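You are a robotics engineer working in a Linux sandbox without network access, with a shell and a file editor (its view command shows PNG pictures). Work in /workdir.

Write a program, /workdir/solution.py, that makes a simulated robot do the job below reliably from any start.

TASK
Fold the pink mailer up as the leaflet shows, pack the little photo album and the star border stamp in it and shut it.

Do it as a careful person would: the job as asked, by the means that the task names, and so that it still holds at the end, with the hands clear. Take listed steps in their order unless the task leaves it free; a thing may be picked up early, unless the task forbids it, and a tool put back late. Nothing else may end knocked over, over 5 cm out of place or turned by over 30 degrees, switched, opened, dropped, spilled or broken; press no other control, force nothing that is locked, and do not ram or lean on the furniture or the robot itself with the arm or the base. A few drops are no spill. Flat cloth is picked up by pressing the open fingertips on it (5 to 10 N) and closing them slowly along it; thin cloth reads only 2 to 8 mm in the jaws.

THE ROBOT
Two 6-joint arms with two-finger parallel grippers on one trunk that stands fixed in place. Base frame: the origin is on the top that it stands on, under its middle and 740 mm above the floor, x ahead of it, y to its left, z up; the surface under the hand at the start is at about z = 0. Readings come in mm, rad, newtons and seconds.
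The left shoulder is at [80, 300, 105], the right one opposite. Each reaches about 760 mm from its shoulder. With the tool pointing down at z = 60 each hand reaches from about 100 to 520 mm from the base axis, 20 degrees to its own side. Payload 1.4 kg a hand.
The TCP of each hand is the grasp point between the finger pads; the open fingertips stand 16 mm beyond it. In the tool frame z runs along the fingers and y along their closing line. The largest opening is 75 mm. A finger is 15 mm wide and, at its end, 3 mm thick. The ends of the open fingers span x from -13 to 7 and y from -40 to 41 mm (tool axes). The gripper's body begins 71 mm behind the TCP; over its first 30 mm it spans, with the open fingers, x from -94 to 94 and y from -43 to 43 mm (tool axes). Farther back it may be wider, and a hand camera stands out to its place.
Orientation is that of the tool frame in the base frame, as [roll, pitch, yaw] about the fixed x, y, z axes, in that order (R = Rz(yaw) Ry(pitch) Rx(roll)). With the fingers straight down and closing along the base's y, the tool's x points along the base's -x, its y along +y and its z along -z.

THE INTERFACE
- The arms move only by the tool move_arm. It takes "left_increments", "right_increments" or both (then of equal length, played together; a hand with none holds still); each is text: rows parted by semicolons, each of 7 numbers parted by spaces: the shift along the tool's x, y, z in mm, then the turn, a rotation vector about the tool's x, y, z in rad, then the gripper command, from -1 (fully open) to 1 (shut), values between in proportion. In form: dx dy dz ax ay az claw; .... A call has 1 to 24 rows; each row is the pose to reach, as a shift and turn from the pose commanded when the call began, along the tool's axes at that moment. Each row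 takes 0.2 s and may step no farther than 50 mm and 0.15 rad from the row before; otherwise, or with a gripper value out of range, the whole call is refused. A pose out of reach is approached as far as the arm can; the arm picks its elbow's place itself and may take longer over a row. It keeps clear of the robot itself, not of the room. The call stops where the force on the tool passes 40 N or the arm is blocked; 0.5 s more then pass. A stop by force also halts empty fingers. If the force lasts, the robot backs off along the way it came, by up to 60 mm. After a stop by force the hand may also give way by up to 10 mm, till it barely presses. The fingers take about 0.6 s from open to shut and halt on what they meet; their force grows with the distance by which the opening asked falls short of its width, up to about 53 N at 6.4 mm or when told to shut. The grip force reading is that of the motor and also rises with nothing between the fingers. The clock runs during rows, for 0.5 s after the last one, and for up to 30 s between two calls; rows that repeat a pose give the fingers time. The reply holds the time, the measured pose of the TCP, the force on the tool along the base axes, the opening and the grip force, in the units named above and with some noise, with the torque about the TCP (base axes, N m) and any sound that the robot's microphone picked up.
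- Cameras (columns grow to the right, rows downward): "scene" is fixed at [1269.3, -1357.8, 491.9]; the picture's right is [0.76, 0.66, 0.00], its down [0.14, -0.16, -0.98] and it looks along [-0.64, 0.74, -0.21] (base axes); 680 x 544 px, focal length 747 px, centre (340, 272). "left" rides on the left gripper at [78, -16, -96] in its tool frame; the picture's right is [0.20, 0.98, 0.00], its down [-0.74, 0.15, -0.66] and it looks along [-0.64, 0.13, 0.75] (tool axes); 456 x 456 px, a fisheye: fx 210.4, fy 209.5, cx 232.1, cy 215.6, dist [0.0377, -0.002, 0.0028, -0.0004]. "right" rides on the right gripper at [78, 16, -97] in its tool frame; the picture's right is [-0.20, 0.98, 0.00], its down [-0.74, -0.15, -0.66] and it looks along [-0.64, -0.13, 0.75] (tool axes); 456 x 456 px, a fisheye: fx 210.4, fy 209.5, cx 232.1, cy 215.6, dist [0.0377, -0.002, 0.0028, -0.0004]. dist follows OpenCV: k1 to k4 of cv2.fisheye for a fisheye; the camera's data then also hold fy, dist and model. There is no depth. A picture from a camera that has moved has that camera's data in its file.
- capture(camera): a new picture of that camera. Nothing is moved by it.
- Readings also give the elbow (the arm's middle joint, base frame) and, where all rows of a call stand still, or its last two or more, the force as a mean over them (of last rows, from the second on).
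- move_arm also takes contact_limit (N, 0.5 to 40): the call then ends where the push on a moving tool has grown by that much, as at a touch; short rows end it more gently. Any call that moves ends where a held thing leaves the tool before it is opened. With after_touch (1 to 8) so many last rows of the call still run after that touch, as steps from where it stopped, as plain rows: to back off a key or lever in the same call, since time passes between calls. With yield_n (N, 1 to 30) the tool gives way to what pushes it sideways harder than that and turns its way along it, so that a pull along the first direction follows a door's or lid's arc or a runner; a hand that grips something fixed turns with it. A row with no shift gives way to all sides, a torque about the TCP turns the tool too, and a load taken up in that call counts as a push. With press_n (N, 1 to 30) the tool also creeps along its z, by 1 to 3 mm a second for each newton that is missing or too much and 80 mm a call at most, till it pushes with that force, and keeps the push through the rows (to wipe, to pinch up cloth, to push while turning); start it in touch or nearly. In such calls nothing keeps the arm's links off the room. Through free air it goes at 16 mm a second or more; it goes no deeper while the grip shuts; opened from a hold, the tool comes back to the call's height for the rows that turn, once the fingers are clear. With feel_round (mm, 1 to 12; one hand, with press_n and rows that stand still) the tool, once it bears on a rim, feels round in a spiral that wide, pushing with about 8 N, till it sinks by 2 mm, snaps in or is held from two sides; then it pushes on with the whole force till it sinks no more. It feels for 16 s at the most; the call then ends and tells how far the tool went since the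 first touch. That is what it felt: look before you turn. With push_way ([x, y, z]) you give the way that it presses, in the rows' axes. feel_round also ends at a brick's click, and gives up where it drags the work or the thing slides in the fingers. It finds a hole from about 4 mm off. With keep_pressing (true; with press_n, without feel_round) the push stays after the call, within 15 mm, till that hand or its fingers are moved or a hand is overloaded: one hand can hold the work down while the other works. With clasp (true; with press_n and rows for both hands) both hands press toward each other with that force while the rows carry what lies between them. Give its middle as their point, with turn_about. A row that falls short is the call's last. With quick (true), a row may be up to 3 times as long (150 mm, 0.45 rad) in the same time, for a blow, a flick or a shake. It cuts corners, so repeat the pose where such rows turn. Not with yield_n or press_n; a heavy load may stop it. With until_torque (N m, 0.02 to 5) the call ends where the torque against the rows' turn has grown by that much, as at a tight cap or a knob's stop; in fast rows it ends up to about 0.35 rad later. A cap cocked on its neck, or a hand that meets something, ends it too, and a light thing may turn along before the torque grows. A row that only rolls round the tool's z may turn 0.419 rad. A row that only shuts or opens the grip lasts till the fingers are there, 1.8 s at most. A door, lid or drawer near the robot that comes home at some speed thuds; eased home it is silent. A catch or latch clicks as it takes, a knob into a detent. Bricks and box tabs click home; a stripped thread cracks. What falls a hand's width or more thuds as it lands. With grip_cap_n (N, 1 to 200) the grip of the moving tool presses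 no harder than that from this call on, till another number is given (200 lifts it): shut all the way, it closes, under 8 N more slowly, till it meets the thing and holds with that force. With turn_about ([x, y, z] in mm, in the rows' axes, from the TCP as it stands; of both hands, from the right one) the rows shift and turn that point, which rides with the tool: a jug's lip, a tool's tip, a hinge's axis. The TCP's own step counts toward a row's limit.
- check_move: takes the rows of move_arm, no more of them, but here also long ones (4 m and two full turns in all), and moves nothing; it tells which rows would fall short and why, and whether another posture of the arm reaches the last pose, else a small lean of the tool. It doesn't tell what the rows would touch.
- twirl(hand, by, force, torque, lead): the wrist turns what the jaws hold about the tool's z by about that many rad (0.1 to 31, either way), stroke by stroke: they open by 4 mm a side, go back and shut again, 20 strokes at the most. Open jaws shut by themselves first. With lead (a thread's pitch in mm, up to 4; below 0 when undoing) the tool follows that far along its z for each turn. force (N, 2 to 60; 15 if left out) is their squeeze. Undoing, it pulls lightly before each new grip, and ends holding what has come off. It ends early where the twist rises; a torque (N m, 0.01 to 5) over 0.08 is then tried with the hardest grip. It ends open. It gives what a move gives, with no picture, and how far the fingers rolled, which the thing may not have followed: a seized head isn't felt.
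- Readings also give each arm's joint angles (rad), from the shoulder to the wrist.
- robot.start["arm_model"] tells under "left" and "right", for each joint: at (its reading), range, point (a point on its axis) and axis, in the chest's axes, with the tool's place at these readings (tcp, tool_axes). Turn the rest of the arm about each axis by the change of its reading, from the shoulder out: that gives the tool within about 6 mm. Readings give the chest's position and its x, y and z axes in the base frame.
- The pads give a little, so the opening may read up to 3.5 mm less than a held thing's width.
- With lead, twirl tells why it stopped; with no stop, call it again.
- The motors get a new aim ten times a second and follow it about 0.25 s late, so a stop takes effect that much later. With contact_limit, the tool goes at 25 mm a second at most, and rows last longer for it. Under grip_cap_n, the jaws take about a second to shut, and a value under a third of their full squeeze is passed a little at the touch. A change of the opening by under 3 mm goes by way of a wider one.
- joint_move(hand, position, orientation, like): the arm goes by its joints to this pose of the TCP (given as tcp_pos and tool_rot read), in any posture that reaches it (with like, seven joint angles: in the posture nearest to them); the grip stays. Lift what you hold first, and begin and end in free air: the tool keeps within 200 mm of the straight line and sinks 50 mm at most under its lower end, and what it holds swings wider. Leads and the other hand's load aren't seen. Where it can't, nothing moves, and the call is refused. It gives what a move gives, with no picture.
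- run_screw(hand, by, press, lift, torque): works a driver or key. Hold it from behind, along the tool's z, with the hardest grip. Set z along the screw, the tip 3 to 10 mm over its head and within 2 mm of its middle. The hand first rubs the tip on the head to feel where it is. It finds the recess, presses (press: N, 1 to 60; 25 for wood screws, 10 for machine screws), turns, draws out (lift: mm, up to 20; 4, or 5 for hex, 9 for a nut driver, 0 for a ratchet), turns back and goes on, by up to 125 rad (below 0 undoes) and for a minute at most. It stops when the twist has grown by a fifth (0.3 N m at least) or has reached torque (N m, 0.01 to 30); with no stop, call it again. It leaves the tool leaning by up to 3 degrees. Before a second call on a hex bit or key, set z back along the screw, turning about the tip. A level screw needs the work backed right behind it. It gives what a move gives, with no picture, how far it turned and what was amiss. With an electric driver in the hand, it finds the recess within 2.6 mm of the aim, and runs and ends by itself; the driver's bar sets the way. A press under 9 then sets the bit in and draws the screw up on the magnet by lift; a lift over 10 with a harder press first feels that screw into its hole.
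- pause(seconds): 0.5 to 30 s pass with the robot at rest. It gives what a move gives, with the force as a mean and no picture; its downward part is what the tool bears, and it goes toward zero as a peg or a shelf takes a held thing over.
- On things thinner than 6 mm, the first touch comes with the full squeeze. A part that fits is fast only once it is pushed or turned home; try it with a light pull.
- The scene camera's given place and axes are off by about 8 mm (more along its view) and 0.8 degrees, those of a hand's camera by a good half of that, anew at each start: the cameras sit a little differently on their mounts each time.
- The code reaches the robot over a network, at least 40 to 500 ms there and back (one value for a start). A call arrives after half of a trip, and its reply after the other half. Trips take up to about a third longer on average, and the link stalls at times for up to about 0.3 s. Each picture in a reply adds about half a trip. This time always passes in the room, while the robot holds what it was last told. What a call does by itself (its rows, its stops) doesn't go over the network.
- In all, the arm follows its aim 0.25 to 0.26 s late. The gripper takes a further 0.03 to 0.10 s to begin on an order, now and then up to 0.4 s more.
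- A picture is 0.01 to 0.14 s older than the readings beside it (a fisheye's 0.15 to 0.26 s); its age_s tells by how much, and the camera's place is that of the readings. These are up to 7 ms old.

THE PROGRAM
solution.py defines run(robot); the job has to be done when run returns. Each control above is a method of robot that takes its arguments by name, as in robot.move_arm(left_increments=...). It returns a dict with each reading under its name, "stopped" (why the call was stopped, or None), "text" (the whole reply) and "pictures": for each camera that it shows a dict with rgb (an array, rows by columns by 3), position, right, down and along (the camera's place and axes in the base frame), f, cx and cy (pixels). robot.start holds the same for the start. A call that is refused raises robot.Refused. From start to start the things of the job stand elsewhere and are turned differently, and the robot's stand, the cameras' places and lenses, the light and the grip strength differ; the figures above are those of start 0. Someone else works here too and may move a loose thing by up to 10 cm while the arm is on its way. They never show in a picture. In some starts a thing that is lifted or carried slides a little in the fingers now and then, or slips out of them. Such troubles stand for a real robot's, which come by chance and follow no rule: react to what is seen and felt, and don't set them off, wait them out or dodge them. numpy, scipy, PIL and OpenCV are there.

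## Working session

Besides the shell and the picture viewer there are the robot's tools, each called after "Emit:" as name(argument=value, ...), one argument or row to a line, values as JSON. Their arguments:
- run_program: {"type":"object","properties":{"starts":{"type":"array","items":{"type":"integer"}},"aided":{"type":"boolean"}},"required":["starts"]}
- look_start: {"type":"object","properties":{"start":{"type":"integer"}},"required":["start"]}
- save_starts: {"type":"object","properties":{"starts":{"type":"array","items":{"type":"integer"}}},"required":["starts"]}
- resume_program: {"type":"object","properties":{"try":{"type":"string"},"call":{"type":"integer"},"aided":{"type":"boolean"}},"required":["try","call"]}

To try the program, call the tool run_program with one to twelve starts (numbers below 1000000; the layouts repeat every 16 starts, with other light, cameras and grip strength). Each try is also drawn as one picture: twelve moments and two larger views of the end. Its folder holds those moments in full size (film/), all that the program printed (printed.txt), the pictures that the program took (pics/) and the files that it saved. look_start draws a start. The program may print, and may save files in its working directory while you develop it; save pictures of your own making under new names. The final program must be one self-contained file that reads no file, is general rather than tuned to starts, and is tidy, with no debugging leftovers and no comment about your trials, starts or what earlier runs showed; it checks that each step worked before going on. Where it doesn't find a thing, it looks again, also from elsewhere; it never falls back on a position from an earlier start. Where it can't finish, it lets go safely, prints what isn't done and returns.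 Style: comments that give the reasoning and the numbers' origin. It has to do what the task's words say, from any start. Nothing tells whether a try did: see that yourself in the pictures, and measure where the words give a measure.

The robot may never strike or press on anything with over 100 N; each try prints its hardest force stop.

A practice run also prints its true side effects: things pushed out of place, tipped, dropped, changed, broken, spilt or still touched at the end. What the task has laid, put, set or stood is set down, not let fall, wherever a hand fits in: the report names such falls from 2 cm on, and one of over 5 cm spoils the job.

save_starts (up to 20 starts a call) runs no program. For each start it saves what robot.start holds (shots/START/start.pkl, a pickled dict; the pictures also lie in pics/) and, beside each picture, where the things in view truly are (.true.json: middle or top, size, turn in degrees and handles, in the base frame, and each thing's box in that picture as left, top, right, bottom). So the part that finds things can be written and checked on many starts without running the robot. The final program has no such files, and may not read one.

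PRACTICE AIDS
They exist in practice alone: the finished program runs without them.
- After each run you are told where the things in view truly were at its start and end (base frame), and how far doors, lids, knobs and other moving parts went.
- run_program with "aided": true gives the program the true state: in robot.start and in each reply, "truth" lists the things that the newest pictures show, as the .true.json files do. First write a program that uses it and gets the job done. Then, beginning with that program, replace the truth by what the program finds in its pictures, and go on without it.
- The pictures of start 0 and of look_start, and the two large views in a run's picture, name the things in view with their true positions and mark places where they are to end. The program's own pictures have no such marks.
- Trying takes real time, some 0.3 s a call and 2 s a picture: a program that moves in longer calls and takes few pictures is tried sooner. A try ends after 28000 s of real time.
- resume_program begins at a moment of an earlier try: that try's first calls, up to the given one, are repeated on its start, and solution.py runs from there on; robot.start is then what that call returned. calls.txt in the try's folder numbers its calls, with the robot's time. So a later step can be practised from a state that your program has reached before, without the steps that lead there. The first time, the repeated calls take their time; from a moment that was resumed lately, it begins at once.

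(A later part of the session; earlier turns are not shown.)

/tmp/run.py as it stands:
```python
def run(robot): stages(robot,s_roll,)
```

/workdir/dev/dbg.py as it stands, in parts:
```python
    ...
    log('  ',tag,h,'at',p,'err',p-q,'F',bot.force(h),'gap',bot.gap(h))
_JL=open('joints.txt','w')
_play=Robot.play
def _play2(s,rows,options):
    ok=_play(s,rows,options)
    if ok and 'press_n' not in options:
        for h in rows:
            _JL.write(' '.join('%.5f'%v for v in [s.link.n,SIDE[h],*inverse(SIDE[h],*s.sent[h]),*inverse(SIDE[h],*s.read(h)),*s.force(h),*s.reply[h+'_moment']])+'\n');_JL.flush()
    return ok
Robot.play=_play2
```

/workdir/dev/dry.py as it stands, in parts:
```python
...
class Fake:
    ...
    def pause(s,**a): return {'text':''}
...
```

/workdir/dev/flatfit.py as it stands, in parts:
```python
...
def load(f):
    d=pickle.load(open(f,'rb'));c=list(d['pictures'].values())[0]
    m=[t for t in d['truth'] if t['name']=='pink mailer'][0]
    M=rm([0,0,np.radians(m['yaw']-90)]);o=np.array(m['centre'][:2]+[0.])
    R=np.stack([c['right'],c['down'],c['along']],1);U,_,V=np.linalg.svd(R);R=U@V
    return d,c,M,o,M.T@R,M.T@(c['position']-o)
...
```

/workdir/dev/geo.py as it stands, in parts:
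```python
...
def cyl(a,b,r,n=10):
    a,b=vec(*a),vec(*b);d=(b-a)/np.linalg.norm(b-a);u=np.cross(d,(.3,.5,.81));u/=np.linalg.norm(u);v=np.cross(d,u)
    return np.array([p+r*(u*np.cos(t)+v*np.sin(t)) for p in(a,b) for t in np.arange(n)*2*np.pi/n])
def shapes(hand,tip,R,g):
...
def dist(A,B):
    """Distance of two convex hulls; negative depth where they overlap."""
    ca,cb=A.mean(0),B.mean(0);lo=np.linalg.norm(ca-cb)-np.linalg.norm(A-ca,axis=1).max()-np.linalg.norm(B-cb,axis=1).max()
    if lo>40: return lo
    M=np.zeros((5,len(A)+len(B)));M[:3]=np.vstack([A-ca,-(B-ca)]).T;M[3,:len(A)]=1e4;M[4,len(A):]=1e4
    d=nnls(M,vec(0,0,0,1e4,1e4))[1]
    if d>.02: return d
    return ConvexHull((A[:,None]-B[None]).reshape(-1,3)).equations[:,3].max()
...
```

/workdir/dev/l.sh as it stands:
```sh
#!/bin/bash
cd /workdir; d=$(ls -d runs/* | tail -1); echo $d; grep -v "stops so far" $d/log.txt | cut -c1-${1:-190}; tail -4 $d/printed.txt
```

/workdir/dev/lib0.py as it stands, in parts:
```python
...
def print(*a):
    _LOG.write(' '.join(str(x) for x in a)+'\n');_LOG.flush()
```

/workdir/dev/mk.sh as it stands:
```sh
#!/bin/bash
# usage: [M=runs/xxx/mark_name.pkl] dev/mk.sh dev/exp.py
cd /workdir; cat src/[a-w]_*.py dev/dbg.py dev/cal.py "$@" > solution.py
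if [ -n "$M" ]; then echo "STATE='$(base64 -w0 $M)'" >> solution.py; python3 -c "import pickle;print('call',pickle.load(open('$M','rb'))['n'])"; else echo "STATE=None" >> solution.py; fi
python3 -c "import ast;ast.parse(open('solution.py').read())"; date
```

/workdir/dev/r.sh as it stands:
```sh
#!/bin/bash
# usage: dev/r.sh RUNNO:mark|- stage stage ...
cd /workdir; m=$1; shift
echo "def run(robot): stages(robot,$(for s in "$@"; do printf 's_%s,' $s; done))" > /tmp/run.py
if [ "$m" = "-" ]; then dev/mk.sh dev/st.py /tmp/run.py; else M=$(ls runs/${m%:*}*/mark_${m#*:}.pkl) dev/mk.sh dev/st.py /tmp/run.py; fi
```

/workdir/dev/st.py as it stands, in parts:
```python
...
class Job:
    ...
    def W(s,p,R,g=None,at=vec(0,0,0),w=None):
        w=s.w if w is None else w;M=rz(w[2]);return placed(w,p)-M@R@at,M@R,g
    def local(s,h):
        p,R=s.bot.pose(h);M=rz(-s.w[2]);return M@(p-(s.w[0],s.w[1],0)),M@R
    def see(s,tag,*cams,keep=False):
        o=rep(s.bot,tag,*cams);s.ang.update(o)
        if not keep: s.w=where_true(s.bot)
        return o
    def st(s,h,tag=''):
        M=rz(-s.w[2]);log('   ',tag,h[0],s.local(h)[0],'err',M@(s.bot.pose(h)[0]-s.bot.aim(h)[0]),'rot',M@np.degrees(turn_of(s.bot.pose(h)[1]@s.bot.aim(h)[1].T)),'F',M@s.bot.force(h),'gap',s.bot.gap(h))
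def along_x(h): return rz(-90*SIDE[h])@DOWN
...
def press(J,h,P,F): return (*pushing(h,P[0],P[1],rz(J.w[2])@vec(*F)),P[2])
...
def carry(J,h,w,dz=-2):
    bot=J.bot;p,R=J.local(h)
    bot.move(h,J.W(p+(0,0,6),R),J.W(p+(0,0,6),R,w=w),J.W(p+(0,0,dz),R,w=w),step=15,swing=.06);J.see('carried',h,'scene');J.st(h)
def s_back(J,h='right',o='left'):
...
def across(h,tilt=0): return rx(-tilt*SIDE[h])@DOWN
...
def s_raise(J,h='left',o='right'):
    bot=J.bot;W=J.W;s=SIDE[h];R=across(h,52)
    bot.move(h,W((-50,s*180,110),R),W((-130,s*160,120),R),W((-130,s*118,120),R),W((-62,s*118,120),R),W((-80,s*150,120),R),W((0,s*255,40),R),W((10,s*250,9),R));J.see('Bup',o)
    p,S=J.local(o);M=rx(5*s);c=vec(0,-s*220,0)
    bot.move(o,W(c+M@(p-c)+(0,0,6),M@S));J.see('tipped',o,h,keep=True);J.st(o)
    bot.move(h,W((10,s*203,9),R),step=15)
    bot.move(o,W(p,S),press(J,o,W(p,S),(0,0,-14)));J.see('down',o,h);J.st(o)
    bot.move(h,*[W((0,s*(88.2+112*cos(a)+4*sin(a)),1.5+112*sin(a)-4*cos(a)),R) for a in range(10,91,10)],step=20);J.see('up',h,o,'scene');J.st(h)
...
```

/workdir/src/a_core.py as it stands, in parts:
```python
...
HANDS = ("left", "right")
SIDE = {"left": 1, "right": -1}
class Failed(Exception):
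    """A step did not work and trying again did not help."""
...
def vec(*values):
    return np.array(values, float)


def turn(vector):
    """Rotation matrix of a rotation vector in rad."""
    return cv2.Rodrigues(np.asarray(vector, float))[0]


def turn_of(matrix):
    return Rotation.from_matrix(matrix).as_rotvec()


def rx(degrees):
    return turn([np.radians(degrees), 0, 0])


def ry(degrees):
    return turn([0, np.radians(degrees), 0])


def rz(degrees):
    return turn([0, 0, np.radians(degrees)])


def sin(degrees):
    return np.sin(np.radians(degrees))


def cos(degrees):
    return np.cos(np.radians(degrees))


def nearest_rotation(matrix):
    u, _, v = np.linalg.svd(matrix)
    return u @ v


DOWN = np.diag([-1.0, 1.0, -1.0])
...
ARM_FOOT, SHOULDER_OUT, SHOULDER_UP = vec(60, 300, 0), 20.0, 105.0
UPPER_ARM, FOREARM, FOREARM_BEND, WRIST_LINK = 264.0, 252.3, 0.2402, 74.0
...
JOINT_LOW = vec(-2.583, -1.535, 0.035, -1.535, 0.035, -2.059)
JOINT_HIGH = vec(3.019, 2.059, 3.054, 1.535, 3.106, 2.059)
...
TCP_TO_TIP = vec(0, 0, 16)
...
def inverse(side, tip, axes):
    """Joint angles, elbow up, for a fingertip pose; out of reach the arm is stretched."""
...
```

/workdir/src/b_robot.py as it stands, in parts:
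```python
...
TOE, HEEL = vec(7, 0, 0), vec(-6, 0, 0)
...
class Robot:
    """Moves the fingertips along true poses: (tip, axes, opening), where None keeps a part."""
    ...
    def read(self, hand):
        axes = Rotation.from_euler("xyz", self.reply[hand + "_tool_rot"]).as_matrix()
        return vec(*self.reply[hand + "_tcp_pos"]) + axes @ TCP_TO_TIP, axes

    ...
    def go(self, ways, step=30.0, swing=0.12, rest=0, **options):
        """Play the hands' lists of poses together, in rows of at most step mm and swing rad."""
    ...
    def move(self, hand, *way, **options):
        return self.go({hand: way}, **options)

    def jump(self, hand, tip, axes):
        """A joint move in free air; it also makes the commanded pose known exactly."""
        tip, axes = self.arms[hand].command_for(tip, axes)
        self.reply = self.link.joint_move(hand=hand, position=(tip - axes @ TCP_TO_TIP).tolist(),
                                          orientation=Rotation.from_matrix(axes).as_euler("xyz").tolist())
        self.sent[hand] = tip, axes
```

```bash
cd /workdir; dev/l.sh
```

```text
runs/029_start11
== s_roll
[143] 45 B=78 F=85 be+=92 box=285,-8,2,0,0 fe+=91 in+=14 out+=90 top+=32 w+=1
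     l [-5.9 71.7 89.6] err [-1.9 -2.8  3.3] rot [-1.   0.4  0.3] F [-2.   1.1  0.9] gap 46.9
[146] 90 B=78 F=85 be+=94 box=285,-8,2,0,0 fe+=89 in+=22 out+=89 top+=65 w+=1
     l [-6.3 67.7 62.2] err [-2.3 -3.5  3.6] rot [-1.6  0.7  0.1] F [-2.2  1.3  1.5] gap 64.9
[149] 120 B=78 F=85 be+=89 box=285,-8,2,0,0 fe+=89 in+=45 out+=87 top+=69 w+=1
     l [-6.5 71.6 46.4] err [-2.5 -3.6  4. ] rot [-1.5  1.   0. ] F [-1.1  0.6  1.7] gap 54.0
[152] 150 B=78 F=85 be+=89 box=285,-8,2,0,0 fe+=89 in+=84 out+=88 top+=60 w+=1
     l [-7.3 78.4 38.7] err [-3.3 -0.6  2.6] rot [-0.7  0.7  0. ] F [-1.6  1.4  1. ] gap 27.3
[155] 180 B=79 F=85 be+=89 box=286,-7,2,-1,0 fe+=90 in+=112 out+=90 top+=57 w+=1
     l [-5.  84.8 38.3] err [-1.  -0.9  0.2] rot [-1.   0.4 -0.7] F [-4.7  2.4 -3.5] gap 13.8
[159] pinch B=80 F=85 be+=90 box=286,-7,2,-1,0 fe+=90 in+=122 out+=90 top+=58 w+=1
     l [-7.4 86.  38.1] err [-0.9  1.4  0.1] rot [-0.1  0.4 -0.6] F [-1.9  1.3 -1.5] gap 8.0
[162] open B=80 F=85 be+=89 box=286,-7,2,-1,0 fe+=89 in+=98 out+=88 top+=49 w+=1
     l [-7.2 83.5 38.3] err [-0.7 -1.1  0.3] rot [-0.7  0.4  0. ] F [ 1.2 -1.3  0.4] gap 40.2
MARK roll 162
```

```bash
cd /workdir; cat >> dev/st.py <<'E'
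def s_x2(J,h='left',o='right'):
    bot=J.bot;W=J.W;s=SIDE[h];R=ry(20)@DOWN
    def drag(cap):
        bot.move(h,W((-8,s*85,46),R,24));bot.move(h,(None,None,0),rest=3,grip_cap_n=cap);J.see('pinch',h,keep=True)
        bot.move(h,W((-12,s*85,32),R,0),step=4);J.see('drag',h,'scene',keep=True);J.st(h)
        bot.move(h,W((-8,s*85,42),R,30),rest=1,grip_cap_n=200);J.see('open',h,keep=True)
    drag(12);drag(25)
    bot.move(h,(None,None,10),rest=2)
    p,S=J.local(o);bot.move(o,W(p,S,40),W(p+(0,-50,80),S,40));J.see('let go',o,h,keep=True)
    S=across(o,52)
    bot.move(o,W((-50,-s*180,110),S,0),W((-130,-s*160,120),S),W((-130,-s*118,120),S),W((-68,-s*118,120),S));J.see('Bup',h,'scene',keep=True)
    drag(20)
    bot.move(o,W((-100,-s*170,120),S));J.see('end',h,'scene',keep=True)
E
dev/r.sh 029:roll x2; python3 dev/dry.py
```

```text
call 162
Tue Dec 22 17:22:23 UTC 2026
== s_x2
```

Emit:
resume_program(
  try="029_start11",
  call=162,
  aided=true,
)

```text
start 11: the program ran to its end; ended at 295 s after 34 calls; force stops 0; side effects: swap box right side is still touched; swap box right inner is still touched; picture: runs/030_start11/film.png
truly, at the start (base frame, mm): pink mailer middle [224.0, -24.0, 2.0], turned 68.0 degrees; little photo album middle [201.0, -413.0, 10.0], turned 134.0 degrees; pink mailer inside top [220.0, -22.0, 3.0], turned 68.0 degrees; star border stamp middle [283.0, 299.0, 11.0], turned 151.0 degrees; pink mailer right inner wall middle [295.0, 151.0, 2.0], turned to 0.0 degrees (shut 90.0, open 0.0); pink mailer right wall top middle [282.0, 120.0, 2.0], turned to 0.0 degrees (shut 90.0, open 0.0); pink mailer right outer wall middle [269.0, 87.0, 2.0], turned to -0.0 degrees (shut 90.0, open 0.0); pink mailer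 right front ear middle [345.0, 45.0, 2.0], turned to -0.0 degrees (shut 90.0, open 0.0); pink mailer right back ear middle [185.0, 111.0, 2.0], turned to 0.0 degrees (shut 90.0, open 0.0); pink mailer left inner wall middle [152.0, -199.0, 2.0], turned to 0.0 degrees (shut 90.0, open 0.0); pink mailer left wall top middle [165.0, -167.0, 2.0], turned to 0.0 degrees (shut 90.0, open 0.0); pink mailer left front ear middle [262.0, -158.0, 2.0], turned to -0.0 degrees (shut 90.0, open 0.0); pink mailer right lid wing middle [100.0, 135.0, 2.0], turned to 0.0 degrees (shut 90.0, open 0.0); pink mailer left outer wall middle [178.0, -135.0, 2.0], turned to -0.0 degrees (shut 90.0, open 0.0); pink mailer front wall middle [305.0, -57.0, 2.0], turned to 0.0 degrees (shut 90.0, open 0.0); pink mailer back wall middle [142.0, 10.0, 2.0], turned to -0.0 degrees (shut 90.0, open 0.0)
truly, at the end (base frame, mm): pink mailer middle [291.0, 0.0, 2.0], turned 92.0 degrees; little photo album middle [201.0, -413.0, 10.0], turned 134.0 degrees; pink mailer inside top [287.0, 0.0, 3.0], turned 92.0 degrees; star border stamp middle [283.0, 298.0, 11.0], turned 151.0 degrees; pink mailer right wall top middle [288.0, 87.0, 67.0], turned to 42.7 degrees (shut 90.0, open 0.0); pink mailer right inner wall middle [289.0, 66.0, 45.0], turned to 100.4 degrees (shut 90.0, open 0.0); pink mailer right outer wall middle [288.0, 89.0, 33.0], turned to 88.8 degrees (shut 90.0, open 0.0); pink mailer right back ear middle [253.0, 84.0, 34.0], turned to 89.3 degrees (shut 90.0, open 0.0); pink mailer right front ear middle [328.0, 87.0, 37.0], turned to 89.1 degrees (shut 90.0, open 0.0); pink mailer left lid wing middle [226.0, -102.0, 119.0], turned to 2.9 degrees (shut 90.0, open 0.0); pink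 mailer right lid wing middle [218.0, 98.0, 119.0], turned to 1.4 degrees (shut 90.0, open 0.0); pink mailer back wall middle [231.0, -2.0, 33.0], turned to 83.4 degrees (shut 90.0, open 0.0); pink mailer front wall middle [355.0, 3.0, 32.0], turned to 75.6 degrees (shut 90.0, open 0.0); pink mailer lid middle [221.0, -2.0, 119.0], turned to 0.5 degrees (shut 90.0, open 0.0); pink mailer left back ear middle [235.0, -112.0, 31.0], turned to 0.1 degrees (shut 90.0, open 0.0); pink mailer left inner wall middle [298.0, -189.0, 2.0], turned to 0.2 degrees (shut 90.0, open 0.0)
truly, parts that move: pink mailer right inner wall turns from 90 (shut) to 0 (open) degrees: 0 at the start, 0 to 122.7 on the way, 100.4 at the end; pink mailer right wall top turns from 90 (shut) to 0 (open) degrees: 0 at the start, 0 to 69.2 on the way, 42.7 at the end; pink mailer right outer wall turns from 90 (shut) to 0 (open) degrees: -0 at the start, -0 to 90.5 on the way, 88.8 at the end; pink mailer right front ear turns from 90 (shut) to 0 (open) degrees: -0 at the start, -0 to 91.3 on the way, 89.1 at the end; pink mailer right back ear turns from 90 (shut) to 0 (open) degrees: 0 at the start, 0 to 93.7 on the way, 89.3 at the end; pink mailer left inner wall turns from 90 (shut) to 0 (open) degrees: 0 at the start, 0 to 0.2 on the way, 0.2 at the end; pink mailer left wall top turns from 90 (shut) to 0 (open) degrees: 0 at the start, 0 to 0.4 on the way, 0.4 at the end; pink mailer left front ear turns from 90 (shut) to 0 (open) degrees: -0 at the start, -0 to 0.4 on the way, 0.4 at the end
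```

```bash
cd /workdir; dev/l.sh
```

```text
runs/030_start11
== s_x2
[165] pinch B=80 F=85 be+=90 box=286,-7,2,-1,0 fe+=90 in+=121 out+=90 top+=55 w+=1
[168] drag B=81 F=85 be+=90 box=286,-7,2,0,0 fe+=90 in+=120 out+=90 top+=58 w+=1
     l [-11.9  85.   36.7] err [ 0.1 -0.1  4.7] rot [-0.5 -0.   0.1] F [ 5.  -0.2  9.3] gap 9.6
[170] open B=81 F=85 be+=89 box=286,-7,2,0,0 fe+=89 in+=98 out+=88 top+=50 w+=1
[173] pinch B=81 F=85 be+=90 box=286,-7,2,0,0 fe+=90 in+=121 out+=90 top+=58 w+=1
[176] drag B=81 F=85 be+=90 box=285,-7,2,0,0 fe+=90 in+=119 out+=90 top+=60 w+=1
     l [-11.1  85.9  41.4] err [1.  0.9 9.4] rot [-0.5  0.   0.3] F [11.2 -0.7 21.3] gap 8.6
[178] open B=81 F=85 be+=89 box=285,-7,2,0,0 fe+=89 in+=98 out+=88 top+=51 w+=1
[182] let go B=82 F=85 be+=90 box=285,-7,2,0,0 fe+=90 in+=119 out+=90 top+=59 w+=1
[185] Bup B=82 F=85 L=7 be+=90 box=291,-6,2,2,0 fe+=90 in+=119 out+=90 top+=60 w+=1 w-=16
[188] pinch B=88 F=79 L=2 be+=90 box=292,-4,3,1,1 fe+=89 in+=115 out+=90 top+=49 w+=1 w-=10
[191] drag B=89 F=80 be+=90 box=285,-5,2,2,0 fe+=90 in+=123 out+=90 top+=53 w+=1 w-=12
     l [-13.6  86.   40.4] err [-1.6  1.   8.4] rot [-0.4  0.6  0.9] F [ 5.7  2.  15.7] gap 13.0
[193] open B=88 F=76 be+=89 box=291,0,2,2,0 fe+=89 in+=100 out+=89 top+=43 w+=1 w-=4
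[196] end B=83 F=76 be+=89 box=291,0,2,2,0 fe+=89 in+=100 out+=89 top+=43 w+=1 w-=3
MARK x2 196
```

```bash
cd /workdir; python3 - <<'E'
s=open('dev/st.py').read()
s=s[:s.index('def s_x2')]
s=s.replace("step=15,swing=.06);J.see('carried'","step=15,swing=.06);J.w=w;J.see('carried'")
s+='''def s_over(J,h='left',o='right'):
    bot=J.bot;W=J.W;s=SIDE[h];R=across(h,52)
    def Q(b,y): return W((-56.5-120*cos(b)-20*sin(b),s*y,120*sin(b)-20*cos(b)),R,0)
    bot.move(h,Q(50,190),Q(50,118),Q(75,118),Q(100,118),Q(70,130));J.see('Bup',o)
    p,S=J.local(o);T=rx(40*s)@along_x(o)
    bot.move(o,W(p+(12,0,0),S,60),W(p+(12,-s*50,75),S,60),W((0,-s*185,75),T,60),W((0,-s*180,8),T,60,TOE));J.see('let go',o)
    bot.move(o,press(J,o,W((0,-s*180,2),T,60,TOE),(0,0,-10)),step=8);J.st(o)
    def P(b,f=0):
        n=vec(sin(b),0,cos(b));return press(J,h,W(vec(-56.5-48*cos(b),s*50,1.5+48*sin(b))-3.5*n,ry(np.interp(b,(75,110),(-50,-25)))@rx(-18*s)@along_x(h),0,TOE),f*n)
    bot.move(h,W((-130,s*90,70),P(60)[1]),P(60),*[P(b,2) for b in range(75,136,12)],step=15);J.see('135',o,'scene',keep=True);J.st(h)
    for b,f in((150,6),(155,10),(157,14)):
        bot.move(h,P(b,f),step=8);J.st(h)
        if J.see(str(b),h,'scene',keep=True).get('B',0)>152: break
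    bot.link.pause(seconds=12)
    bot.move(h,*[P(b) for b in range(135,59,-15)],W((-130,s*90,70),P(60)[1]),Q(70,190),step=20)
    bot.move(o,W((0,-s*185,85),T,60));J.see('free',o,h,'scene')
'''
open('dev/st.py','w').write(s)
E
dev/r.sh 027:back over grip ears; python3 dev/dry.py
```

```text
call 106
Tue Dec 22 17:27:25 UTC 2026
== s_over
[107] s_over 3 l J4 1 @0
[113] s_over 9 mast (1, 'left', 'j5', 18)
[127] s_over 14 mast (1, 'left', 'j5', 12)
== s_grip
== s_ears
```

```bash
cd /workdir; sed -i 's/(-50,-25)))@rx(-18\*s)/(-48,-25)))@rx(-27*s)/' dev/st.py; dev/r.sh 027:back over grip ears raise roll; python3 dev/dry.py
```

```text
call 106
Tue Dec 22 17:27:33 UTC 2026
== s_over
[107] s_over 3 l J4 1 @0
== s_grip
== s_ears
== s_raise
== s_roll
```

```bash
cd /workdir; sed -i 's/bot.move(o,W(p,S),press(J,o,W(p,S),(0,0,-14)))/S=ry(-6)@S;bot.move(o,W(p,S),press(J,o,W(p-(2,0,0),S),(0,0,-14)))/' dev/st.py; dev/r.sh 027:back over grip ears raise roll
```

```text
call 106
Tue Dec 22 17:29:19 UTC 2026
```

Emit:
resume_program(
  try="027_start11",
  call=106,
  aided=true,
)

```text
start 11: the program ran to its end; ended at 302 s after 83 calls; force stops 0; side effects: swap box is still touched; swap box front is still touched; picture: runs/031_start11/film.png
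truly, at the start (base frame, mm): pink mailer middle [224.0, -24.0, 2.0], turned 68.0 degrees; little photo album middle [201.0, -413.0, 10.0], turned 134.0 degrees; pink mailer inside top [220.0, -22.0, 3.0], turned 68.0 degrees; star border stamp middle [283.0, 299.0, 11.0], turned 151.0 degrees; pink mailer right inner wall middle [295.0, 151.0, 2.0], turned to 0.0 degrees (shut 90.0, open 0.0); pink mailer right wall top middle [282.0, 120.0, 2.0], turned to 0.0 degrees (shut 90.0, open 0.0); pink mailer right outer wall middle [269.0, 87.0, 2.0], turned to -0.0 degrees (shut 90.0, open 0.0); pink mailer right front ear middle [345.0, 45.0, 2.0], turned to -0.0 degrees (shut 90.0, open 0.0); pink mailer right back ear middle [185.0, 111.0, 2.0], turned to 0.0 degrees (shut 90.0, open 0.0); pink mailer left inner wall middle [152.0, -199.0, 2.0], turned to 0.0 degrees (shut 90.0, open 0.0); pink mailer left wall top middle [165.0, -167.0, 2.0], turned to 0.0 degrees (shut 90.0, open 0.0); pink mailer left front ear middle [262.0, -158.0, 2.0], turned to -0.0 degrees (shut 90.0, open 0.0); pink mailer right lid wing middle [100.0, 135.0, 2.0], turned to 0.0 degrees (shut 90.0, open 0.0); pink mailer left outer wall middle [178.0, -135.0, 2.0], turned to -0.0 degrees (shut 90.0, open 0.0); pink mailer front wall middle [305.0, -57.0, 2.0], turned to 0.0 degrees (shut 90.0, open 0.0); pink mailer back wall middle [142.0, 10.0, 2.0], turned to -0.0 degrees (shut 90.0, open 0.0)
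truly, at the end (base frame, mm): pink mailer middle [262.0, -9.0, 2.0], turned 88.0 degrees; little photo album middle [201.0, -413.0, 10.0], turned 134.0 degrees; pink mailer inside top [258.0, -9.0, 3.0], turned 88.0 degrees; star border stamp middle [283.0, 298.0, 11.0], turned 151.0 degrees; pink mailer left front ear middle [314.0, -121.0, 32.0], turned to 0.3 degrees (shut 90.0, open 0.0); pink mailer front wall middle [317.0, -11.0, 33.0], turned to 92.6 degrees (shut 90.0, open 0.0); pink mailer right front ear middle [321.0, 99.0, 32.0], turned to -1.5 degrees (shut 90.0, open 0.0); pink mailer right outer wall middle [265.0, 111.0, 2.0], turned to 0.0 degrees (shut 90.0, open 0.0); pink mailer left outer wall middle [259.0, -129.0, 2.0], turned to 0.6 degrees (shut 90.0, open 0.0); pink mailer right wall top middle [266.0, 145.0, 3.0], turned to 22.3 degrees (shut 90.0, open 0.0); pink mailer right back ear middle [188.0, 103.0, 23.0], turned to 0.8 degrees (shut 90.0, open 0.0); pink mailer left wall top middle [258.0, -164.0, 2.0], turned to 0.5 degrees (shut 90.0, open 0.0); pink mailer right inner wall middle [267.0, 177.0, 16.0], turned to -0.8 degrees (shut 90.0, open 0.0); pink mailer back wall middle [183.0, -7.0, 24.0], turned to 45.3 degrees (shut 90.0, open 0.0); pink mailer left inner wall middle [257.0, -198.0, 3.0], turned to 0.3 degrees (shut 90.0, open 0.0); pink mailer left back ear middle [181.0, -117.0, 23.0], turned to 0.0 degrees (shut 90.0, open 0.0)
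truly, parts that move: pink mailer right inner wall turns from 90 (shut) to 0 (open) degrees: 0 at the start, -0.9 to 10 on the way, -0.8 at the end; pink mailer right wall top turns from 90 (shut) to 0 (open) degrees: 0 at the start, -0.1 to 22.3 on the way, 22.3 at the end; pink mailer right outer wall turns from 90 (shut) to 0 (open) degrees: -0 at the start, -0 to 2.6 on the way, 0 at the end; pink mailer right front ear turns from 90 (shut) to 0 (open) degrees: -0 at the start, -1.6 to 1.3 on the way, -1.5 at the end; pink mailer right back ear turns from 90 (shut) to 0 (open) degrees: 0 at the start, 0 to 0.8 on the way, 0.8 at the end; pink mailer left inner wall turns from 90 (shut) to 0 (open) degrees: 0 at the start, 0 to 0.5 on the way, 0.3 at the end; pink mailer left wall top turns from 90 (shut) to 0 (open) degrees: 0 at the start, -0.4 to 0.5 on the way, 0.5 at the end; pink mailer left front ear turns from 90 (shut) to 0 (open) degrees: -0 at the start, -0 to 0.6 on the way, 0.3 at the end
```

```bash
cd /workdir; dev/l.sh
```

```text
runs/031_start11
== s_over
   [107] left hand out of reach, approached as far as the arm can: row 11 (row 11: the arm would meet the robot's body; short by 6.0 mm and 0.087 rad)
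[108] Bup B=68 F=84 box=289,-1,4,0,2 fe+=1
[110] let go F=46 box=277,0,2,-1,0
     r [   6.3 -178.6    7. ] err [11.8  7.6  8.5] rot [ 2.5 -2.7  0.2] F [ 4.1 -5.8 19. ] gap 59.5
   [112] left hand out of reach, approached as far as the arm can: row 1 (row 1: the arm would meet the robot's body; short by 7.0 mm and 0.105 rad)
[114] 135 F=46 box=277,0,2,-1,0
     l [-117.4  200.   101.6] err [0. 0. 0.] rot [0. 0. 0.] F [0.8 1.3 0.4] gap 0.0
     l [-19.3  51.   29. ] err [-1.2 -0.3  1.6] rot [-0.2  0.   0.5] F [-0.1 -0.2  1.2] gap 0.0
[118] 150 B=66 F=46 box=277,0,2,-1,0 fe+=1 w+=-1
     l [-18.2  55.4  21.8] err [ 0.6 -2.   2.3] rot [-0.4 -0.3  0.2] F [-1.3  0.3  0. ] gap 0.0
[121] 155 B=64 F=46 box=277,0,2,-1,0 fe+=1 w+=-1
     l [-19.7  61.6  15.8] err [ 1.3 -1.9  1.9] rot [-0.6 -0.4  0.2] F [-1.9  0.3  0.4] gap 0.0
[124] 157 B=63 F=46 box=277,0,2,-1,0 fe+=1 w+=-1
   [126] left hand out of reach, approached as far as the arm can: row 15 (row 15: the arm would meet the robot's body; short by 7.0 mm and 0.14 rad)
[130] free B=43 L=-2 box=276,0,10,-2,8 w+=-2
MARK over 130
== s_grip
     r [ 54.9 -55.8  16.9] err [-1.6  2.2 -0. ] rot [ 0.4  0.6 -0.1] F [0.2 0.8 1.7] gap 3.5
     r [ 54.9 -56.2  17.1] err [-1.6  1.8  0.2] rot [ 0.3  0.6 -0.1] F [ 0.9 -0.8  0.8] gap 2.4
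[134] gripped B=40 F=84 L=-2 box=273,0,7,-1,5 w+=-1
MARK grip 134
== s_ears
[136] pressed B=37 F=86 L=-2 box=271,-1,4,-2,2 w+=-1
     r [ 56.7 -57.6  11.6] err [2.8 7.9 3.7] rot [ 2.1 -0.4  0. ] F [-0.8 -1.   0.3] gap 2.4
   [137] left hand out of reach, approached as far as the arm can: row 1 (row 1: the arm would meet the robot's body; short by 21.0 mm and 0.087 rad)
     l [-125.1   92.3   72.7] err [0. 0. 0.] rot [0. 0. 0.] F [-0.2  0.3 -0.6] gap 0.0
[139] fe B=37 F=86 L=-2 box=271,-1,4,-2,2 w+=-1
[143] fe free B=42 F=87 box=274,-4,3,-3,2 fe+=1
   [144] left hand out of reach, approached as far as the arm can: row 16 (row 16: the arm would meet the robot's body; short by 9.0 mm and 0.0 rad)
     l [-20.4  86.   16.6] err [-1.9 -2.   0.6] rot [-0.5  0.3  0.3] F [-1.6  0.7 -0.4] gap 0.0
[146] be90 B=44 F=87 box=268,-9,3,-1,1 fe+=1
     l [-30.8  49.7  14.7] err [-1.3 -1.5  0.7] rot [-0.3  0.4 -0. ] F [ 1.6 -0.2 -0.5] gap 0.0
[149] be B=44 F=87 box=267,-9,3,-2,1 fe+=1
[154] be free F=87 box=267,-9,3,-2,1
MARK ears 154
== s_raise
[156] Bup B=44 F=87 box=267,-8,3,-2,1
[159] tipped B=45 F=79 box=266,-8,17,-2,9 out-=2
     r [ 56.4 -59.4  26.6] err [-0.2 -0.6 -1.7] rot [-0.6  0.2 -0.3] F [2.  1.4 0.1] gap 2.1
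[163] down B=45 F=92 box=263,-9,2,-2,0 fe+=-2 in+=10 out+=3 top+=11
     r [ 54.9 -58.6   5.7] err [10.8 16.5  9.6] rot [ 4.2 -2.5  0.4] F [ 2.1 -0.2 11.3] gap 1.9
[167] up F=92 box=262,-9,2,-1,0 fe+=-2 top+=22
     l [  1.7  89.5 114. ] err [-0.9 -2.7  0.5] rot [-0.6  0.4  0.1] F [1.4 0.6 0.8] gap 0.0
MARK raise 167
== s_roll
[170] 45 B=45 F=92 box=262,-9,2,-1,0 fe+=-2 top+=22
     l [-4.5 71.7 87.4] err [-0.5 -2.8  1.1] rot [-0.7  0.3  0.4] F [-2.4  0.5 -0.9] gap 46.7
[173] 90 B=45 F=93 box=262,-9,2,-1,0 fe+=-2 top+=22
     l [-3.7 68.5 60.3] err [ 0.3 -2.7  1.8] rot [-0.8 -0.1  0. ] F [ 0.1 -0.5 -0.2] gap 64.5
[176] 120 B=45 F=93 box=262,-9,2,-1,0 fe+=-2 top+=22
     l [-4.1 72.5 44.2] err [-0.1 -2.8  1.8] rot [-1.   0.3  0.3] F [-1.8  1.5  0.4] gap 53.6
[179] 150 B=45 F=93 box=262,-9,2,-1,0 fe+=-1 top+=22
     l [-4.6 76.3 38. ] err [-0.6 -2.8  1.9] rot [-0.9  0.4  0. ] F [-1.5  2.2  0.3] gap 29.8
[182] 180 B=45 F=93 box=262,-9,2,-2,0 fe+=-2 top+=22
     l [-4.5 81.7 39. ] err [-0.4 -4.   1. ] rot [-0.8  0.   0.1] F [-1.6 -0.2 -0.3] gap 12.8
[186] pinch B=45 F=93 box=262,-9,2,-2,0 fe+=-2 top+=22
     l [-6.  81.7 39.1] err [-0.5 -3.9  1.1] rot [-0.7  0.2  0.1] F [-0.8  0.9 -0.5] gap 0.0
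[189] open B=45 F=93 box=262,-9,2,-2,0 fe+=-2 top+=22
     l [-6.9 83.7 38.8] err [-1.3 -2.   0.8] rot [-0.3  0.4  0.3] F [ 0.2 -0.7  0.2] gap 40.1
MARK roll 189
```

```bash
cd /workdir; cat > dev/e12.py <<'E'
def along_x(h): return rz(-90*SIDE[h])@DOWN
def run(robot):
    bot=Robot(robot);rng=np.random.default_rng(0);out=[]
    def probe(h,p,R,g):
        o,F=bot.sent[h];tw=turn_of(R@F.T);L=[];P=[]
        for k in np.linspace(0,1,25)[1:]**.6:
            t,A=o+k*(p-o),turn(k*tw)@F;q=inverse(SIDE[h],t,A)
            if (q<JOINT_LOW+.03).any() or (q>JOINT_HIGH-.03).any(): return False
            P.append((t,A));L.append(' '.join('%.4f'%v for v in(*F.T@(t-A@TCP_TO_TIP-o)+TCP_TO_TIP,*turn_of(F.T@A),1)))
        try: r=robot.check_move(**{h+'_increments':'; '.join(L)})['text']
        except Exception as e: r='REF '+str(e)
        out.append((h,P,dict(bot.sent),r));return True
    bot.jump('left',vec(330,230,90),DOWN);bot.jump('right',vec(300,-450,130),DOWN)
    bot.go({h:[(None,None,0)] for h in HANDS})
    n=0
    while n<130: n+=probe('left',rng.uniform((40,-40,10),(190,260,170)),rx(rng.uniform(-60,10))@ry(rng.uniform(-55,20))@rz(rng.uniform(-120,40))@DOWN,0)
    for p,R in((vec(346,-58,20),rx(32)@along_x('right')),(vec(290,-85,40),ry(20)@DOWN),(vec(240,-75,130),rx(55)@along_x('right'))):
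        bot.jump('right',p+(0,0,15),R);n=0
        while n<45: n+=probe('left',rng.uniform((200,-90,10),(380,30,170)),rx(rng.uniform(-50,10))@ry(rng.uniform(-40,25))@rz(rng.uniform(-140,40))@DOWN,0)
    pickle.dump(out,open('probe.pkl','wb'))
E
dev/mk.sh dev/e12.py
```

```text
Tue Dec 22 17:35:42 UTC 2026
```

Emit:
run_program(
  starts=[11],
  aided=true,
)

```text
start 11: the program crashed; ended at 4 s after 3 calls; force stops 0; side effects: none; picture: runs/032_start11/film.png
truly, at the start (base frame, mm): pink mailer middle [224.0, -24.0, 2.0], turned 68.0 degrees; little photo album middle [201.0, -413.0, 10.0], turned 134.0 degrees; pink mailer inside top [220.0, -22.0, 3.0], turned 68.0 degrees; star border stamp middle [283.0, 299.0, 11.0], turned 151.0 degrees; pink mailer right inner wall middle [295.0, 151.0, 2.0], turned to 0.0 degrees (shut 90.0, open 0.0); pink mailer right wall top middle [282.0, 120.0, 2.0], turned to 0.0 degrees (shut 90.0, open 0.0); pink mailer right outer wall middle [269.0, 87.0, 2.0], turned to -0.0 degrees (shut 90.0, open 0.0); pink mailer right front ear middle [345.0, 45.0, 2.0], turned to -0.0 degrees (shut 90.0, open 0.0); pink mailer right back ear middle [185.0, 111.0, 2.0], turned to 0.0 degrees (shut 90.0, open 0.0); pink mailer left inner wall middle [152.0, -199.0, 2.0], turned to 0.0 degrees (shut 90.0, open 0.0); pink mailer left wall top middle [165.0, -167.0, 2.0], turned to 0.0 degrees (shut 90.0, open 0.0); pink mailer left front ear middle [262.0, -158.0, 2.0], turned to -0.0 degrees (shut 90.0, open 0.0); pink mailer right lid wing middle [100.0, 135.0, 2.0], turned to 0.0 degrees (shut 90.0, open 0.0); pink mailer left outer wall middle [178.0, -135.0, 2.0], turned to -0.0 degrees (shut 90.0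, open 0.0); pink mailer front wall middle [305.0, -57.0, 2.0], turned to 0.0 degrees (shut 90.0, open 0.0); pink mailer back wall middle [142.0, 10.0, 2.0], turned to -0.0 degrees (shut 90.0, open 0.0)
truly, at the end (base frame, mm): pink mailer middle [224.0, -24.0, 2.0], turned 68.0 degrees; little photo album middle [201.0, -413.0, 10.0], turned 134.0 degrees; pink mailer inside top [220.0, -22.0, 3.0], turned 68.0 degrees; star border stamp middle [283.0, 299.0, 11.0], turned 151.0 degrees; pink mailer right inner wall middle [295.0, 151.0, 2.0], turned to 0.0 degrees (shut 90.0, open 0.0); pink mailer right wall top middle [282.0, 120.0, 2.0], turned to 0.0 degrees (shut 90.0, open 0.0); pink mailer right outer wall middle [269.0, 87.0, 2.0], turned to -0.0 degrees (shut 90.0, open 0.0); pink mailer right front ear middle [345.0, 45.0, 2.0], turned to -0.0 degrees (shut 90.0, open 0.0); pink mailer right back ear middle [185.0, 111.0, 2.0], turned to 0.0 degrees (shut 90.0, open 0.0); pink mailer right lid wing middle [100.0, 135.0, 2.0], turned to 0.0 degrees (shut 90.0, open 0.0); pink mailer front wall middle [305.0, -57.0, 2.0], turned to 0.0 degrees (shut 90.0, open 0.0); pink mailer back wall middle [142.0, 10.0, 2.0], turned to -0.0 degrees (shut 90.0, open 0.0); pink mailer left inner wall middle [152.0, -199.0, 2.0], turned to 0.0 degrees (shut 90.0, open 0.0); pink mailer left front ear middle [262.0, -158.0, 2.0], turned to -0.0 degrees (shut 90.0, open 0.0); pink mailer left wall top middle [165.0, -167.0, 2.0], turned to 0.0 degrees (shut 90.0, open 0.0); pink mailer lid middle [62.0, 42.0, 2.0], turned to -0.0 degrees (shut 90.0, open 0.0)
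truly, parts that move: pink mailer right inner wall turns from 90 (shut) to 0 (open) degrees: 0 at the start, 0 to 0 on the way, 0 at the end; pink mailer right wall top turns from 90 (shut) to 0 (open) degrees: 0 at the start, 0 to 0 on the way, 0 at the end; pink mailer right outer wall turns from 90 (shut) to 0 (open) degrees: -0 at the start, -0 to -0 on the way, -0 at the end; pink mailer right front ear turns from 90 (shut) to 0 (open) degrees: -0 at the start, -0 to -0 on the way, -0 at the end; pink mailer right back ear turns from 90 (shut) to 0 (open) degrees: 0 at the start, 0 to 0 on the way, 0 at the end; pink mailer left inner wall turns from 90 (shut) to 0 (open) degrees: 0 at the start, 0 to 0 on the way, 0 at the end; pink mailer left wall top turns from 90 (shut) to 0 (open) degrees: 0 at the start, 0 to 0 on the way, 0 at the end; pink mailer left front ear turns from 90 (shut) to 0 (open) degrees: -0 at the start, -0 to -0 on the way, -0 at the end
Traceback (most recent call last):
  File "solution.py", line 561, in run
    bot.go({h:[(None,None,0)] for h in HANDS})
    ~~~~~~^^^^^^^^^^^^^^^^^^^^^^^^^^^^^^^^^^^^
  File "solution.py", line 239, in go
    if not self.play({hand: own[first:first + 24] for hand, own in rows.items()}, options):
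           ~~~~~~~~~^^^^^^^^^^^^^^^^^^^^^^^^^^^^^^^^^^^^^^^^^^^^^^^^^^^^^^^^^^^^^^^^^^^^^^
  File "solution.py", line 504, in _play2
    _JL.write(' '.join('%.5f'%v for v in [s.link.n,SIDE[h],*inverse(SIDE[h],*s.sent[h]),*inverse(SIDE[h],*s.read(h)),*s.force(h),*s.reply[h+'_moment']])+'\n');_JL.flush()
              ~~~~~~~~^^^^^^^^^^^^^^^^^^^^^^^^^^^^^^^^^^^^^^^^^^^^^^^^^^^^^^^^^^^^^^^^^^^^^^^^^^^^^^^^^^^^^^^^^^^^^^^^^^^^^^^^^^^^^^^^^^^^^^^^^^^^^^^^^^
  File "solution.py", line 504, in <genexpr>
    _JL.write(' '.join('%.5f'%v for v in [s.link.n,SIDE[h],*inverse(SIDE[h],*s.sent[h]),*inverse(SIDE[h],*s.read(h)),*s.force(h),*s.reply[h+'_moment']])+'\n');_JL.flush()
                       ~~~~~~^~
TypeError: must be real number, not function
```

```bash
cd /workdir; python3 - <<'E'
import pickle,glob,re,collections
o=pickle.load(open(sorted(glob.glob('runs/*/probe.pkl'))[-1],'rb'))
print(collections.Counter(re.sub(r'[-\d.]+(, )?','',x[3])[:260] for x in o).most_common(8))
E
```

```text
Traceback (most recent call last):
  File "<stdin>", line 2, in <module>
IndexError: list index out of range
```

```bash
cd /workdir; sed -i 's/bot=Robot(robot)/bot=Robot(Spy(robot))/' dev/e12.py; python3 - <<'E'
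s=open('dev/dbg.py').read()
s=s[:s.index("_JL=open")]+'''_play=Robot.play
def _play2(s,rows,options):
    ok=_play(s,rows,options)
    if not ok and 'contact_limit' not in options: raise Failed('cut short')
    return ok
Robot.play=_play2
'''
open('dev/dbg.py','w').write(s)
E
dev/mk.sh dev/e12.py
```

```text
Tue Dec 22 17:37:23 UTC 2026
```

Emit:
run_program(
  starts=[11],
  aided=true,
)

```text
start 11: the program ran to its end; ended at 42 s after 271 calls; force stops 0; side effects: none; picture: runs/033_start11/film.png
truly, at the start (base frame, mm): pink mailer middle [224.0, -24.0, 2.0], turned 68.0 degrees; little photo album middle [201.0, -413.0, 10.0], turned 134.0 degrees; pink mailer inside top [220.0, -22.0, 3.0], turned 68.0 degrees; star border stamp middle [283.0, 299.0, 11.0], turned 151.0 degrees; pink mailer right inner wall middle [295.0, 151.0, 2.0], turned to 0.0 degrees (shut 90.0, open 0.0); pink mailer right wall top middle [282.0, 120.0, 2.0], turned to 0.0 degrees (shut 90.0, open 0.0); pink mailer right outer wall middle [269.0, 87.0, 2.0], turned to -0.0 degrees (shut 90.0, open 0.0); pink mailer right front ear middle [345.0, 45.0, 2.0], turned to -0.0 degrees (shut 90.0, open 0.0); pink mailer right back ear middle [185.0, 111.0, 2.0], turned to 0.0 degrees (shut 90.0, open 0.0); pink mailer left inner wall middle [152.0, -199.0, 2.0], turned to 0.0 degrees (shut 90.0, open 0.0); pink mailer left wall top middle [165.0, -167.0, 2.0], turned to 0.0 degrees (shut 90.0, open 0.0); pink mailer left front ear middle [262.0, -158.0, 2.0], turned to -0.0 degrees (shut 90.0, open 0.0); pink mailer right lid wing middle [100.0, 135.0, 2.0], turned to 0.0 degrees (shut 90.0, open 0.0); pink mailer left outer wall middle [178.0, -135.0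, 2.0], turned to -0.0 degrees (shut 90.0, open 0.0); pink mailer front wall middle [305.0, -57.0, 2.0], turned to 0.0 degrees (shut 90.0, open 0.0); pink mailer back wall middle [142.0, 10.0, 2.0], turned to -0.0 degrees (shut 90.0, open 0.0)
truly, at the end (base frame, mm): pink mailer middle [224.0, -24.0, 2.0], turned 68.0 degrees; little photo album middle [201.0, -413.0, 10.0], turned 134.0 degrees; pink mailer inside top [220.0, -22.0, 3.0], turned 68.0 degrees; star border stamp middle [283.0, 299.0, 11.0], turned 151.0 degrees; pink mailer right inner wall middle [295.0, 151.0, 2.0], turned to 0.0 degrees (shut 90.0, open 0.0); pink mailer left front ear middle [262.0, -158.0, 2.0], turned to -0.0 degrees (shut 90.0, open 0.0); pink mailer front wall middle [305.0, -57.0, 2.0], turned to 0.0 degrees (shut 90.0, open 0.0); pink mailer right wall top middle [282.0, 120.0, 2.0], turned to 0.0 degrees (shut 90.0, open 0.0); pink mailer left outer wall middle [178.0, -135.0, 2.0], turned to -0.0 degrees (shut 90.0, open 0.0); pink mailer left wall top middle [165.0, -167.0, 2.0], turned to 0.0 degrees (shut 90.0, open 0.0); pink mailer right outer wall middle [269.0, 87.0, 2.0], turned to -0.0 degrees (shut 90.0, open 0.0); pink mailer left inner wall middle [152.0, -199.0, 2.0], turned to 0.0 degrees (shut 90.0, open 0.0); pink mailer left back ear middle [102.0, -93.0, 2.0], turned to 0.0 degrees (shut 90.0, open 0.0); pink mailer back wall middle [142.0, 10.0, 2.0], turned to -0.0 degrees (shut 90.0, open 0.0); pink mailer right front ear middle [345.0, 45.0, 2.0], turned to -0.0 degrees (shut 90.0, open 0.0); pink mailer right back ear middle [185.0, 111.0, 2.0], turned to 0.0 degrees (shut 90.0, open 0.0)
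truly, parts that move: pink mailer right inner wall turns from 90 (shut) to 0 (open) degrees: 0 at the start, 0 to 0 on the way, 0 at the end; pink mailer right wall top turns from 90 (shut) to 0 (open) degrees: 0 at the start, 0 to 0 on the way, 0 at the end; pink mailer right outer wall turns from 90 (shut) to 0 (open) degrees: -0 at the start, -0 to -0 on the way, -0 at the end; pink mailer right front ear turns from 90 (shut) to 0 (open) degrees: -0 at the start, -0 to -0 on the way, -0 at the end; pink mailer right back ear turns from 90 (shut) to 0 (open) degrees: 0 at the start, 0 to 0 on the way, 0 at the end; pink mailer left inner wall turns from 90 (shut) to 0 (open) degrees: 0 at the start, 0 to 0 on the way, 0 at the end; pink mailer left wall top turns from 90 (shut) to 0 (open) degrees: 0 at the start, 0 to 0 on the way, 0 at the end; pink mailer left front ear turns from 90 (shut) to 0 (open) degrees: -0 at the start, -0 to -0 on the way, -0 at the end
```

```bash
cd /workdir; python3 - <<'E'
import pickle,glob,re,collections
o=pickle.load(open(sorted(glob.glob('runs/*/probe.pkl'))[-1],'rb'))
print(collections.Counter(re.sub(r'[-\d.]+(, )?','',x[3])[:130] for x in o).most_common(6))
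print([x[3][:300] for x in o if 'body' in x[3]][0])
E
```

```text
[('every row is in reach', 186), ('left hand would fall short: row  (row : the arm would meet the other arm; short by  mm and  rad; no clear posture reaches the last', 41), ("left hand would fall short: row  (row : the arm would meet the robot's body; short by  mm and  rad; no clear posture reaches the l", 28), ('left hand would fall short: row  (row : the arm would meet the other arm; short by  mm and  rad; another posture of the arm reache', 8), ("left hand would fall short: row  (row : the arm would meet the robot's body; short by  mm and  rad; another posture of the arm rea", 2)]
left hand would fall short: row 21, 22, 23, 24 (row 21: the arm would meet the robot's body; short by 11.0 mm and 0.07 rad; no clear posture reaches the last pose from here; it does with the tool turned by [0.07, 0.244, 0.035] rad about the base axes)
```

```bash
cd /workdir; cat > /tmp/p2.py <<'E'
exec(open('/workdir/dev/geo.py').read())
o=pickle.load(open(sorted(glob.glob('runs/*/probe.pkl'))[-1],'rb'))
def pts(h,t,R):
    s=SIDE[h];q=inverse(s,t,R);pl=turn([0,0,-s*q[0]]);sl=vec(q[1],q[1]+q[2]-FOREARM_BEND,q[1]+q[2]+q[3]);P=[ARM_FOOT*(1,s,1)+pl@vec(20,0,105)]
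    for l,a in zip((UPPER_ARM,FOREARM,WRIST_LINK),sl): P.append(P[-1]+pl@vec(l*np.sin(a),0,l*np.cos(a)))
    return P
OB={'foot':cyl((-10,0,0),(-10,0,85),55,16),'pole':cyl((-10,0,80),(-110,0,500),20),'base':cyl((60,300,0),(60,300,130),45,16)}
for h,P,sent,r in o:
    m=re.search(r'\(row (\d+): the arm would meet the (\w+).*?short by ([\d.]+)',r)
    if not m: continue
    i=int(m[1])-1;k=np.clip(1-float(m[3])/np.linalg.norm(P[i][0]-P[i-1][0]),0,1);k=.5
    t=P[i-1][0]*(1-k)+k*P[i][0];R=nearest_rotation(P[i-1][1]*(1-k)+k*P[i][1]);S=shapes(h,t,R,0)
    if m[2]=='robot': T=dict(OB,upper=S['upper'])
    else: T=shapes('right',*sent['right'],0)
    d=sorted((round(dist(u,v)),a,b) for a,u in S.items() for b,v in T.items() if m[2]!='robot' or a not in('upper','fore'))
    print(m[2][0],' '.join('%s/%s %d'%(a,b,x) for x,a,b in d[:2]),'W',pts(h,t,R)[3].round() if m[2]=='robot' else '',end=' | ' if m[2]!='robot' else '\n')
E
python3 /tmp/p2.py
```

```text
r motor/pole -6 j4/pole 3 W [  0. -18. 227.]
r body/base 15 body/upper 20 W [152. 320. 222.]
r body/base 11 body/upper 18 W [138. 247. 220.]
r body/foot -2 j5/pole 3 W [-11. 112. 198.]
r j5/pole 1 body/foot 33 W [ 29.  83. 196.]
r cam/upper 6 cam/base 8 W [205. 195. 233.]
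r cam/base 12 cam/upper 12 W [126. 175. 266.]
r motor/pole -13 j4/pole -7 W [-18.   3. 284.]
r cam/base 14 cam/upper 14 W [131. 155. 247.]
r cam/upper -3 stalk/upper 19 W [177. 289. 287.]
r cam/upper 0 cam/base 23 W [210. 180. 210.]
r j5/pole -3 cam/upper 26 W [ 19.  80. 241.]
r cam/base 2 cam/upper 4 W [192. 238. 237.]
r j5/pole -5 body/foot 33 W [ 24.  76. 195.]
r cam/upper 8 cam/base 15 W [232. 274. 248.]
r cam/upper 3 cam/base 22 W [195. 210. 258.]
r body/base 14 motor/base 31 W [ 97. 263. 214.]
r cam/upper 7 cam/base 9 W [234. 293. 231.]
r cam/upper -1 stalk/upper 20 W [215. 314. 252.]
r cam/base 8 cam/upper 12 W [156. 295. 215.]
r cam/pole 0 stalk/pole 19 W [ 66.  72. 317.]
r cam/upper 8 cam/base 20 W [115. 212. 279.]
r cam/upper 10 cam/base 19 W [253. 278. 228.]
r cam/upper -6 stalk/upper 13 W [202. 322. 209.]
r cam/base 31 arm-1/foot 41 W [ 77. 176. 199.]
r cam/upper -5 stalk/upper 16 W [249. 311. 216.]
r stalk/upper 41 body/pole 46 W [130. 173. 204.]
r cam/upper 10 cam/base 11 W [194. 187. 243.]
r j5/pole 0 body/foot 16 W [  4. 105. 179.]
r j5/pole 5 body/foot 11 W [ 32.  32. 153.]
o arm-1/plug 3 body/plug 4 W  | o body/body -18 arm-1/body -15 W  | o body/plug -3 arm+1/plug 2 W  | o body/body -8 body/arm+1 -5 W  | o plug/body -23 body/arm+1 -15 W  | o body/plug -10 body/body 5 W  | o j5/j5 0 body/arm+1 4 W  | o arm-1/body -21 arm+1/body -20 W  | o fin+1/plug -20 fin-1/body -17 W  | o body/body -44 body/arm-1 -29 W  | o body/plug -10 body/body -8 W  | o fin-1/arm+1 -11 fin-1/body -8 W  | o body/arm+1 -8 body/arm-1 -2 W  | o body/body -16 plug/body -16 W  | o plug/body -10 plug/arm+1 0 W  | o body/body -29 body/motor -20 W  | o body/j5 -1 body/plug 4 W  | o fin-1/body -29 fin-1/plug -22 W  | o fin-1/cam -11 fin-1/stalk 1 W  | o body/body -5 plug/body 2 W  | o body/cam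 -23 plug/cam -17 W  | o body/j5 2 j5/j5 7 W  | o j5/j4 14 j5/fore 21 W  | o j5/cam 8 j5/stalk 22 W  | o fin-1/motor -21 fin+1/motor -19 W  | o body/cam -15 body/stalk 6 W  | o body/j4 -3 fin-1/motor 12 W  | o j5/j4 10 j5/motor 19 W  | o j5/j4 6 j5/fore 19 W  | o body/body -15 arm-1/body -1 W  | o motor/cam -40 motor/stalk -25 W  | o fin-1/cam 1 arm-1/cam 10 W  | o j5/j4 9 j5/fore 18 W  | o arm+1/body -10 body/body -10 W  | o fin-1/body -21 fin+1/body -17 W  | o body/body -21 fin-1/body -13 W  | o body/body 3 j5/j4 11 W  | o j5/body -1 j5/arm+1 1 W  | o j5/arm+1 0 j5/arm-1 0 W  | o j5/fin+1 2 j5/arm+1 8 W  | o j5/arm+1 -5 j5/arm-1 -1 W  | o j5/arm-1 -4 j5/arm+1 0 W  | o j5/arm+1 -2 j5/arm-1 2 W  | o j5/body 4 j5/arm-1 6 W  | o j5/body -6 body/fin+1 -1 W  | o j5/arm-1 -7 j5/fin-1 -3 W  | o plug/fin-1 -17 plug/fin+1 -16 W  | o j5/arm+1 -2 j5/body 0 W  | o j5/arm-1 0 j5/arm+1 3 W  | 
```

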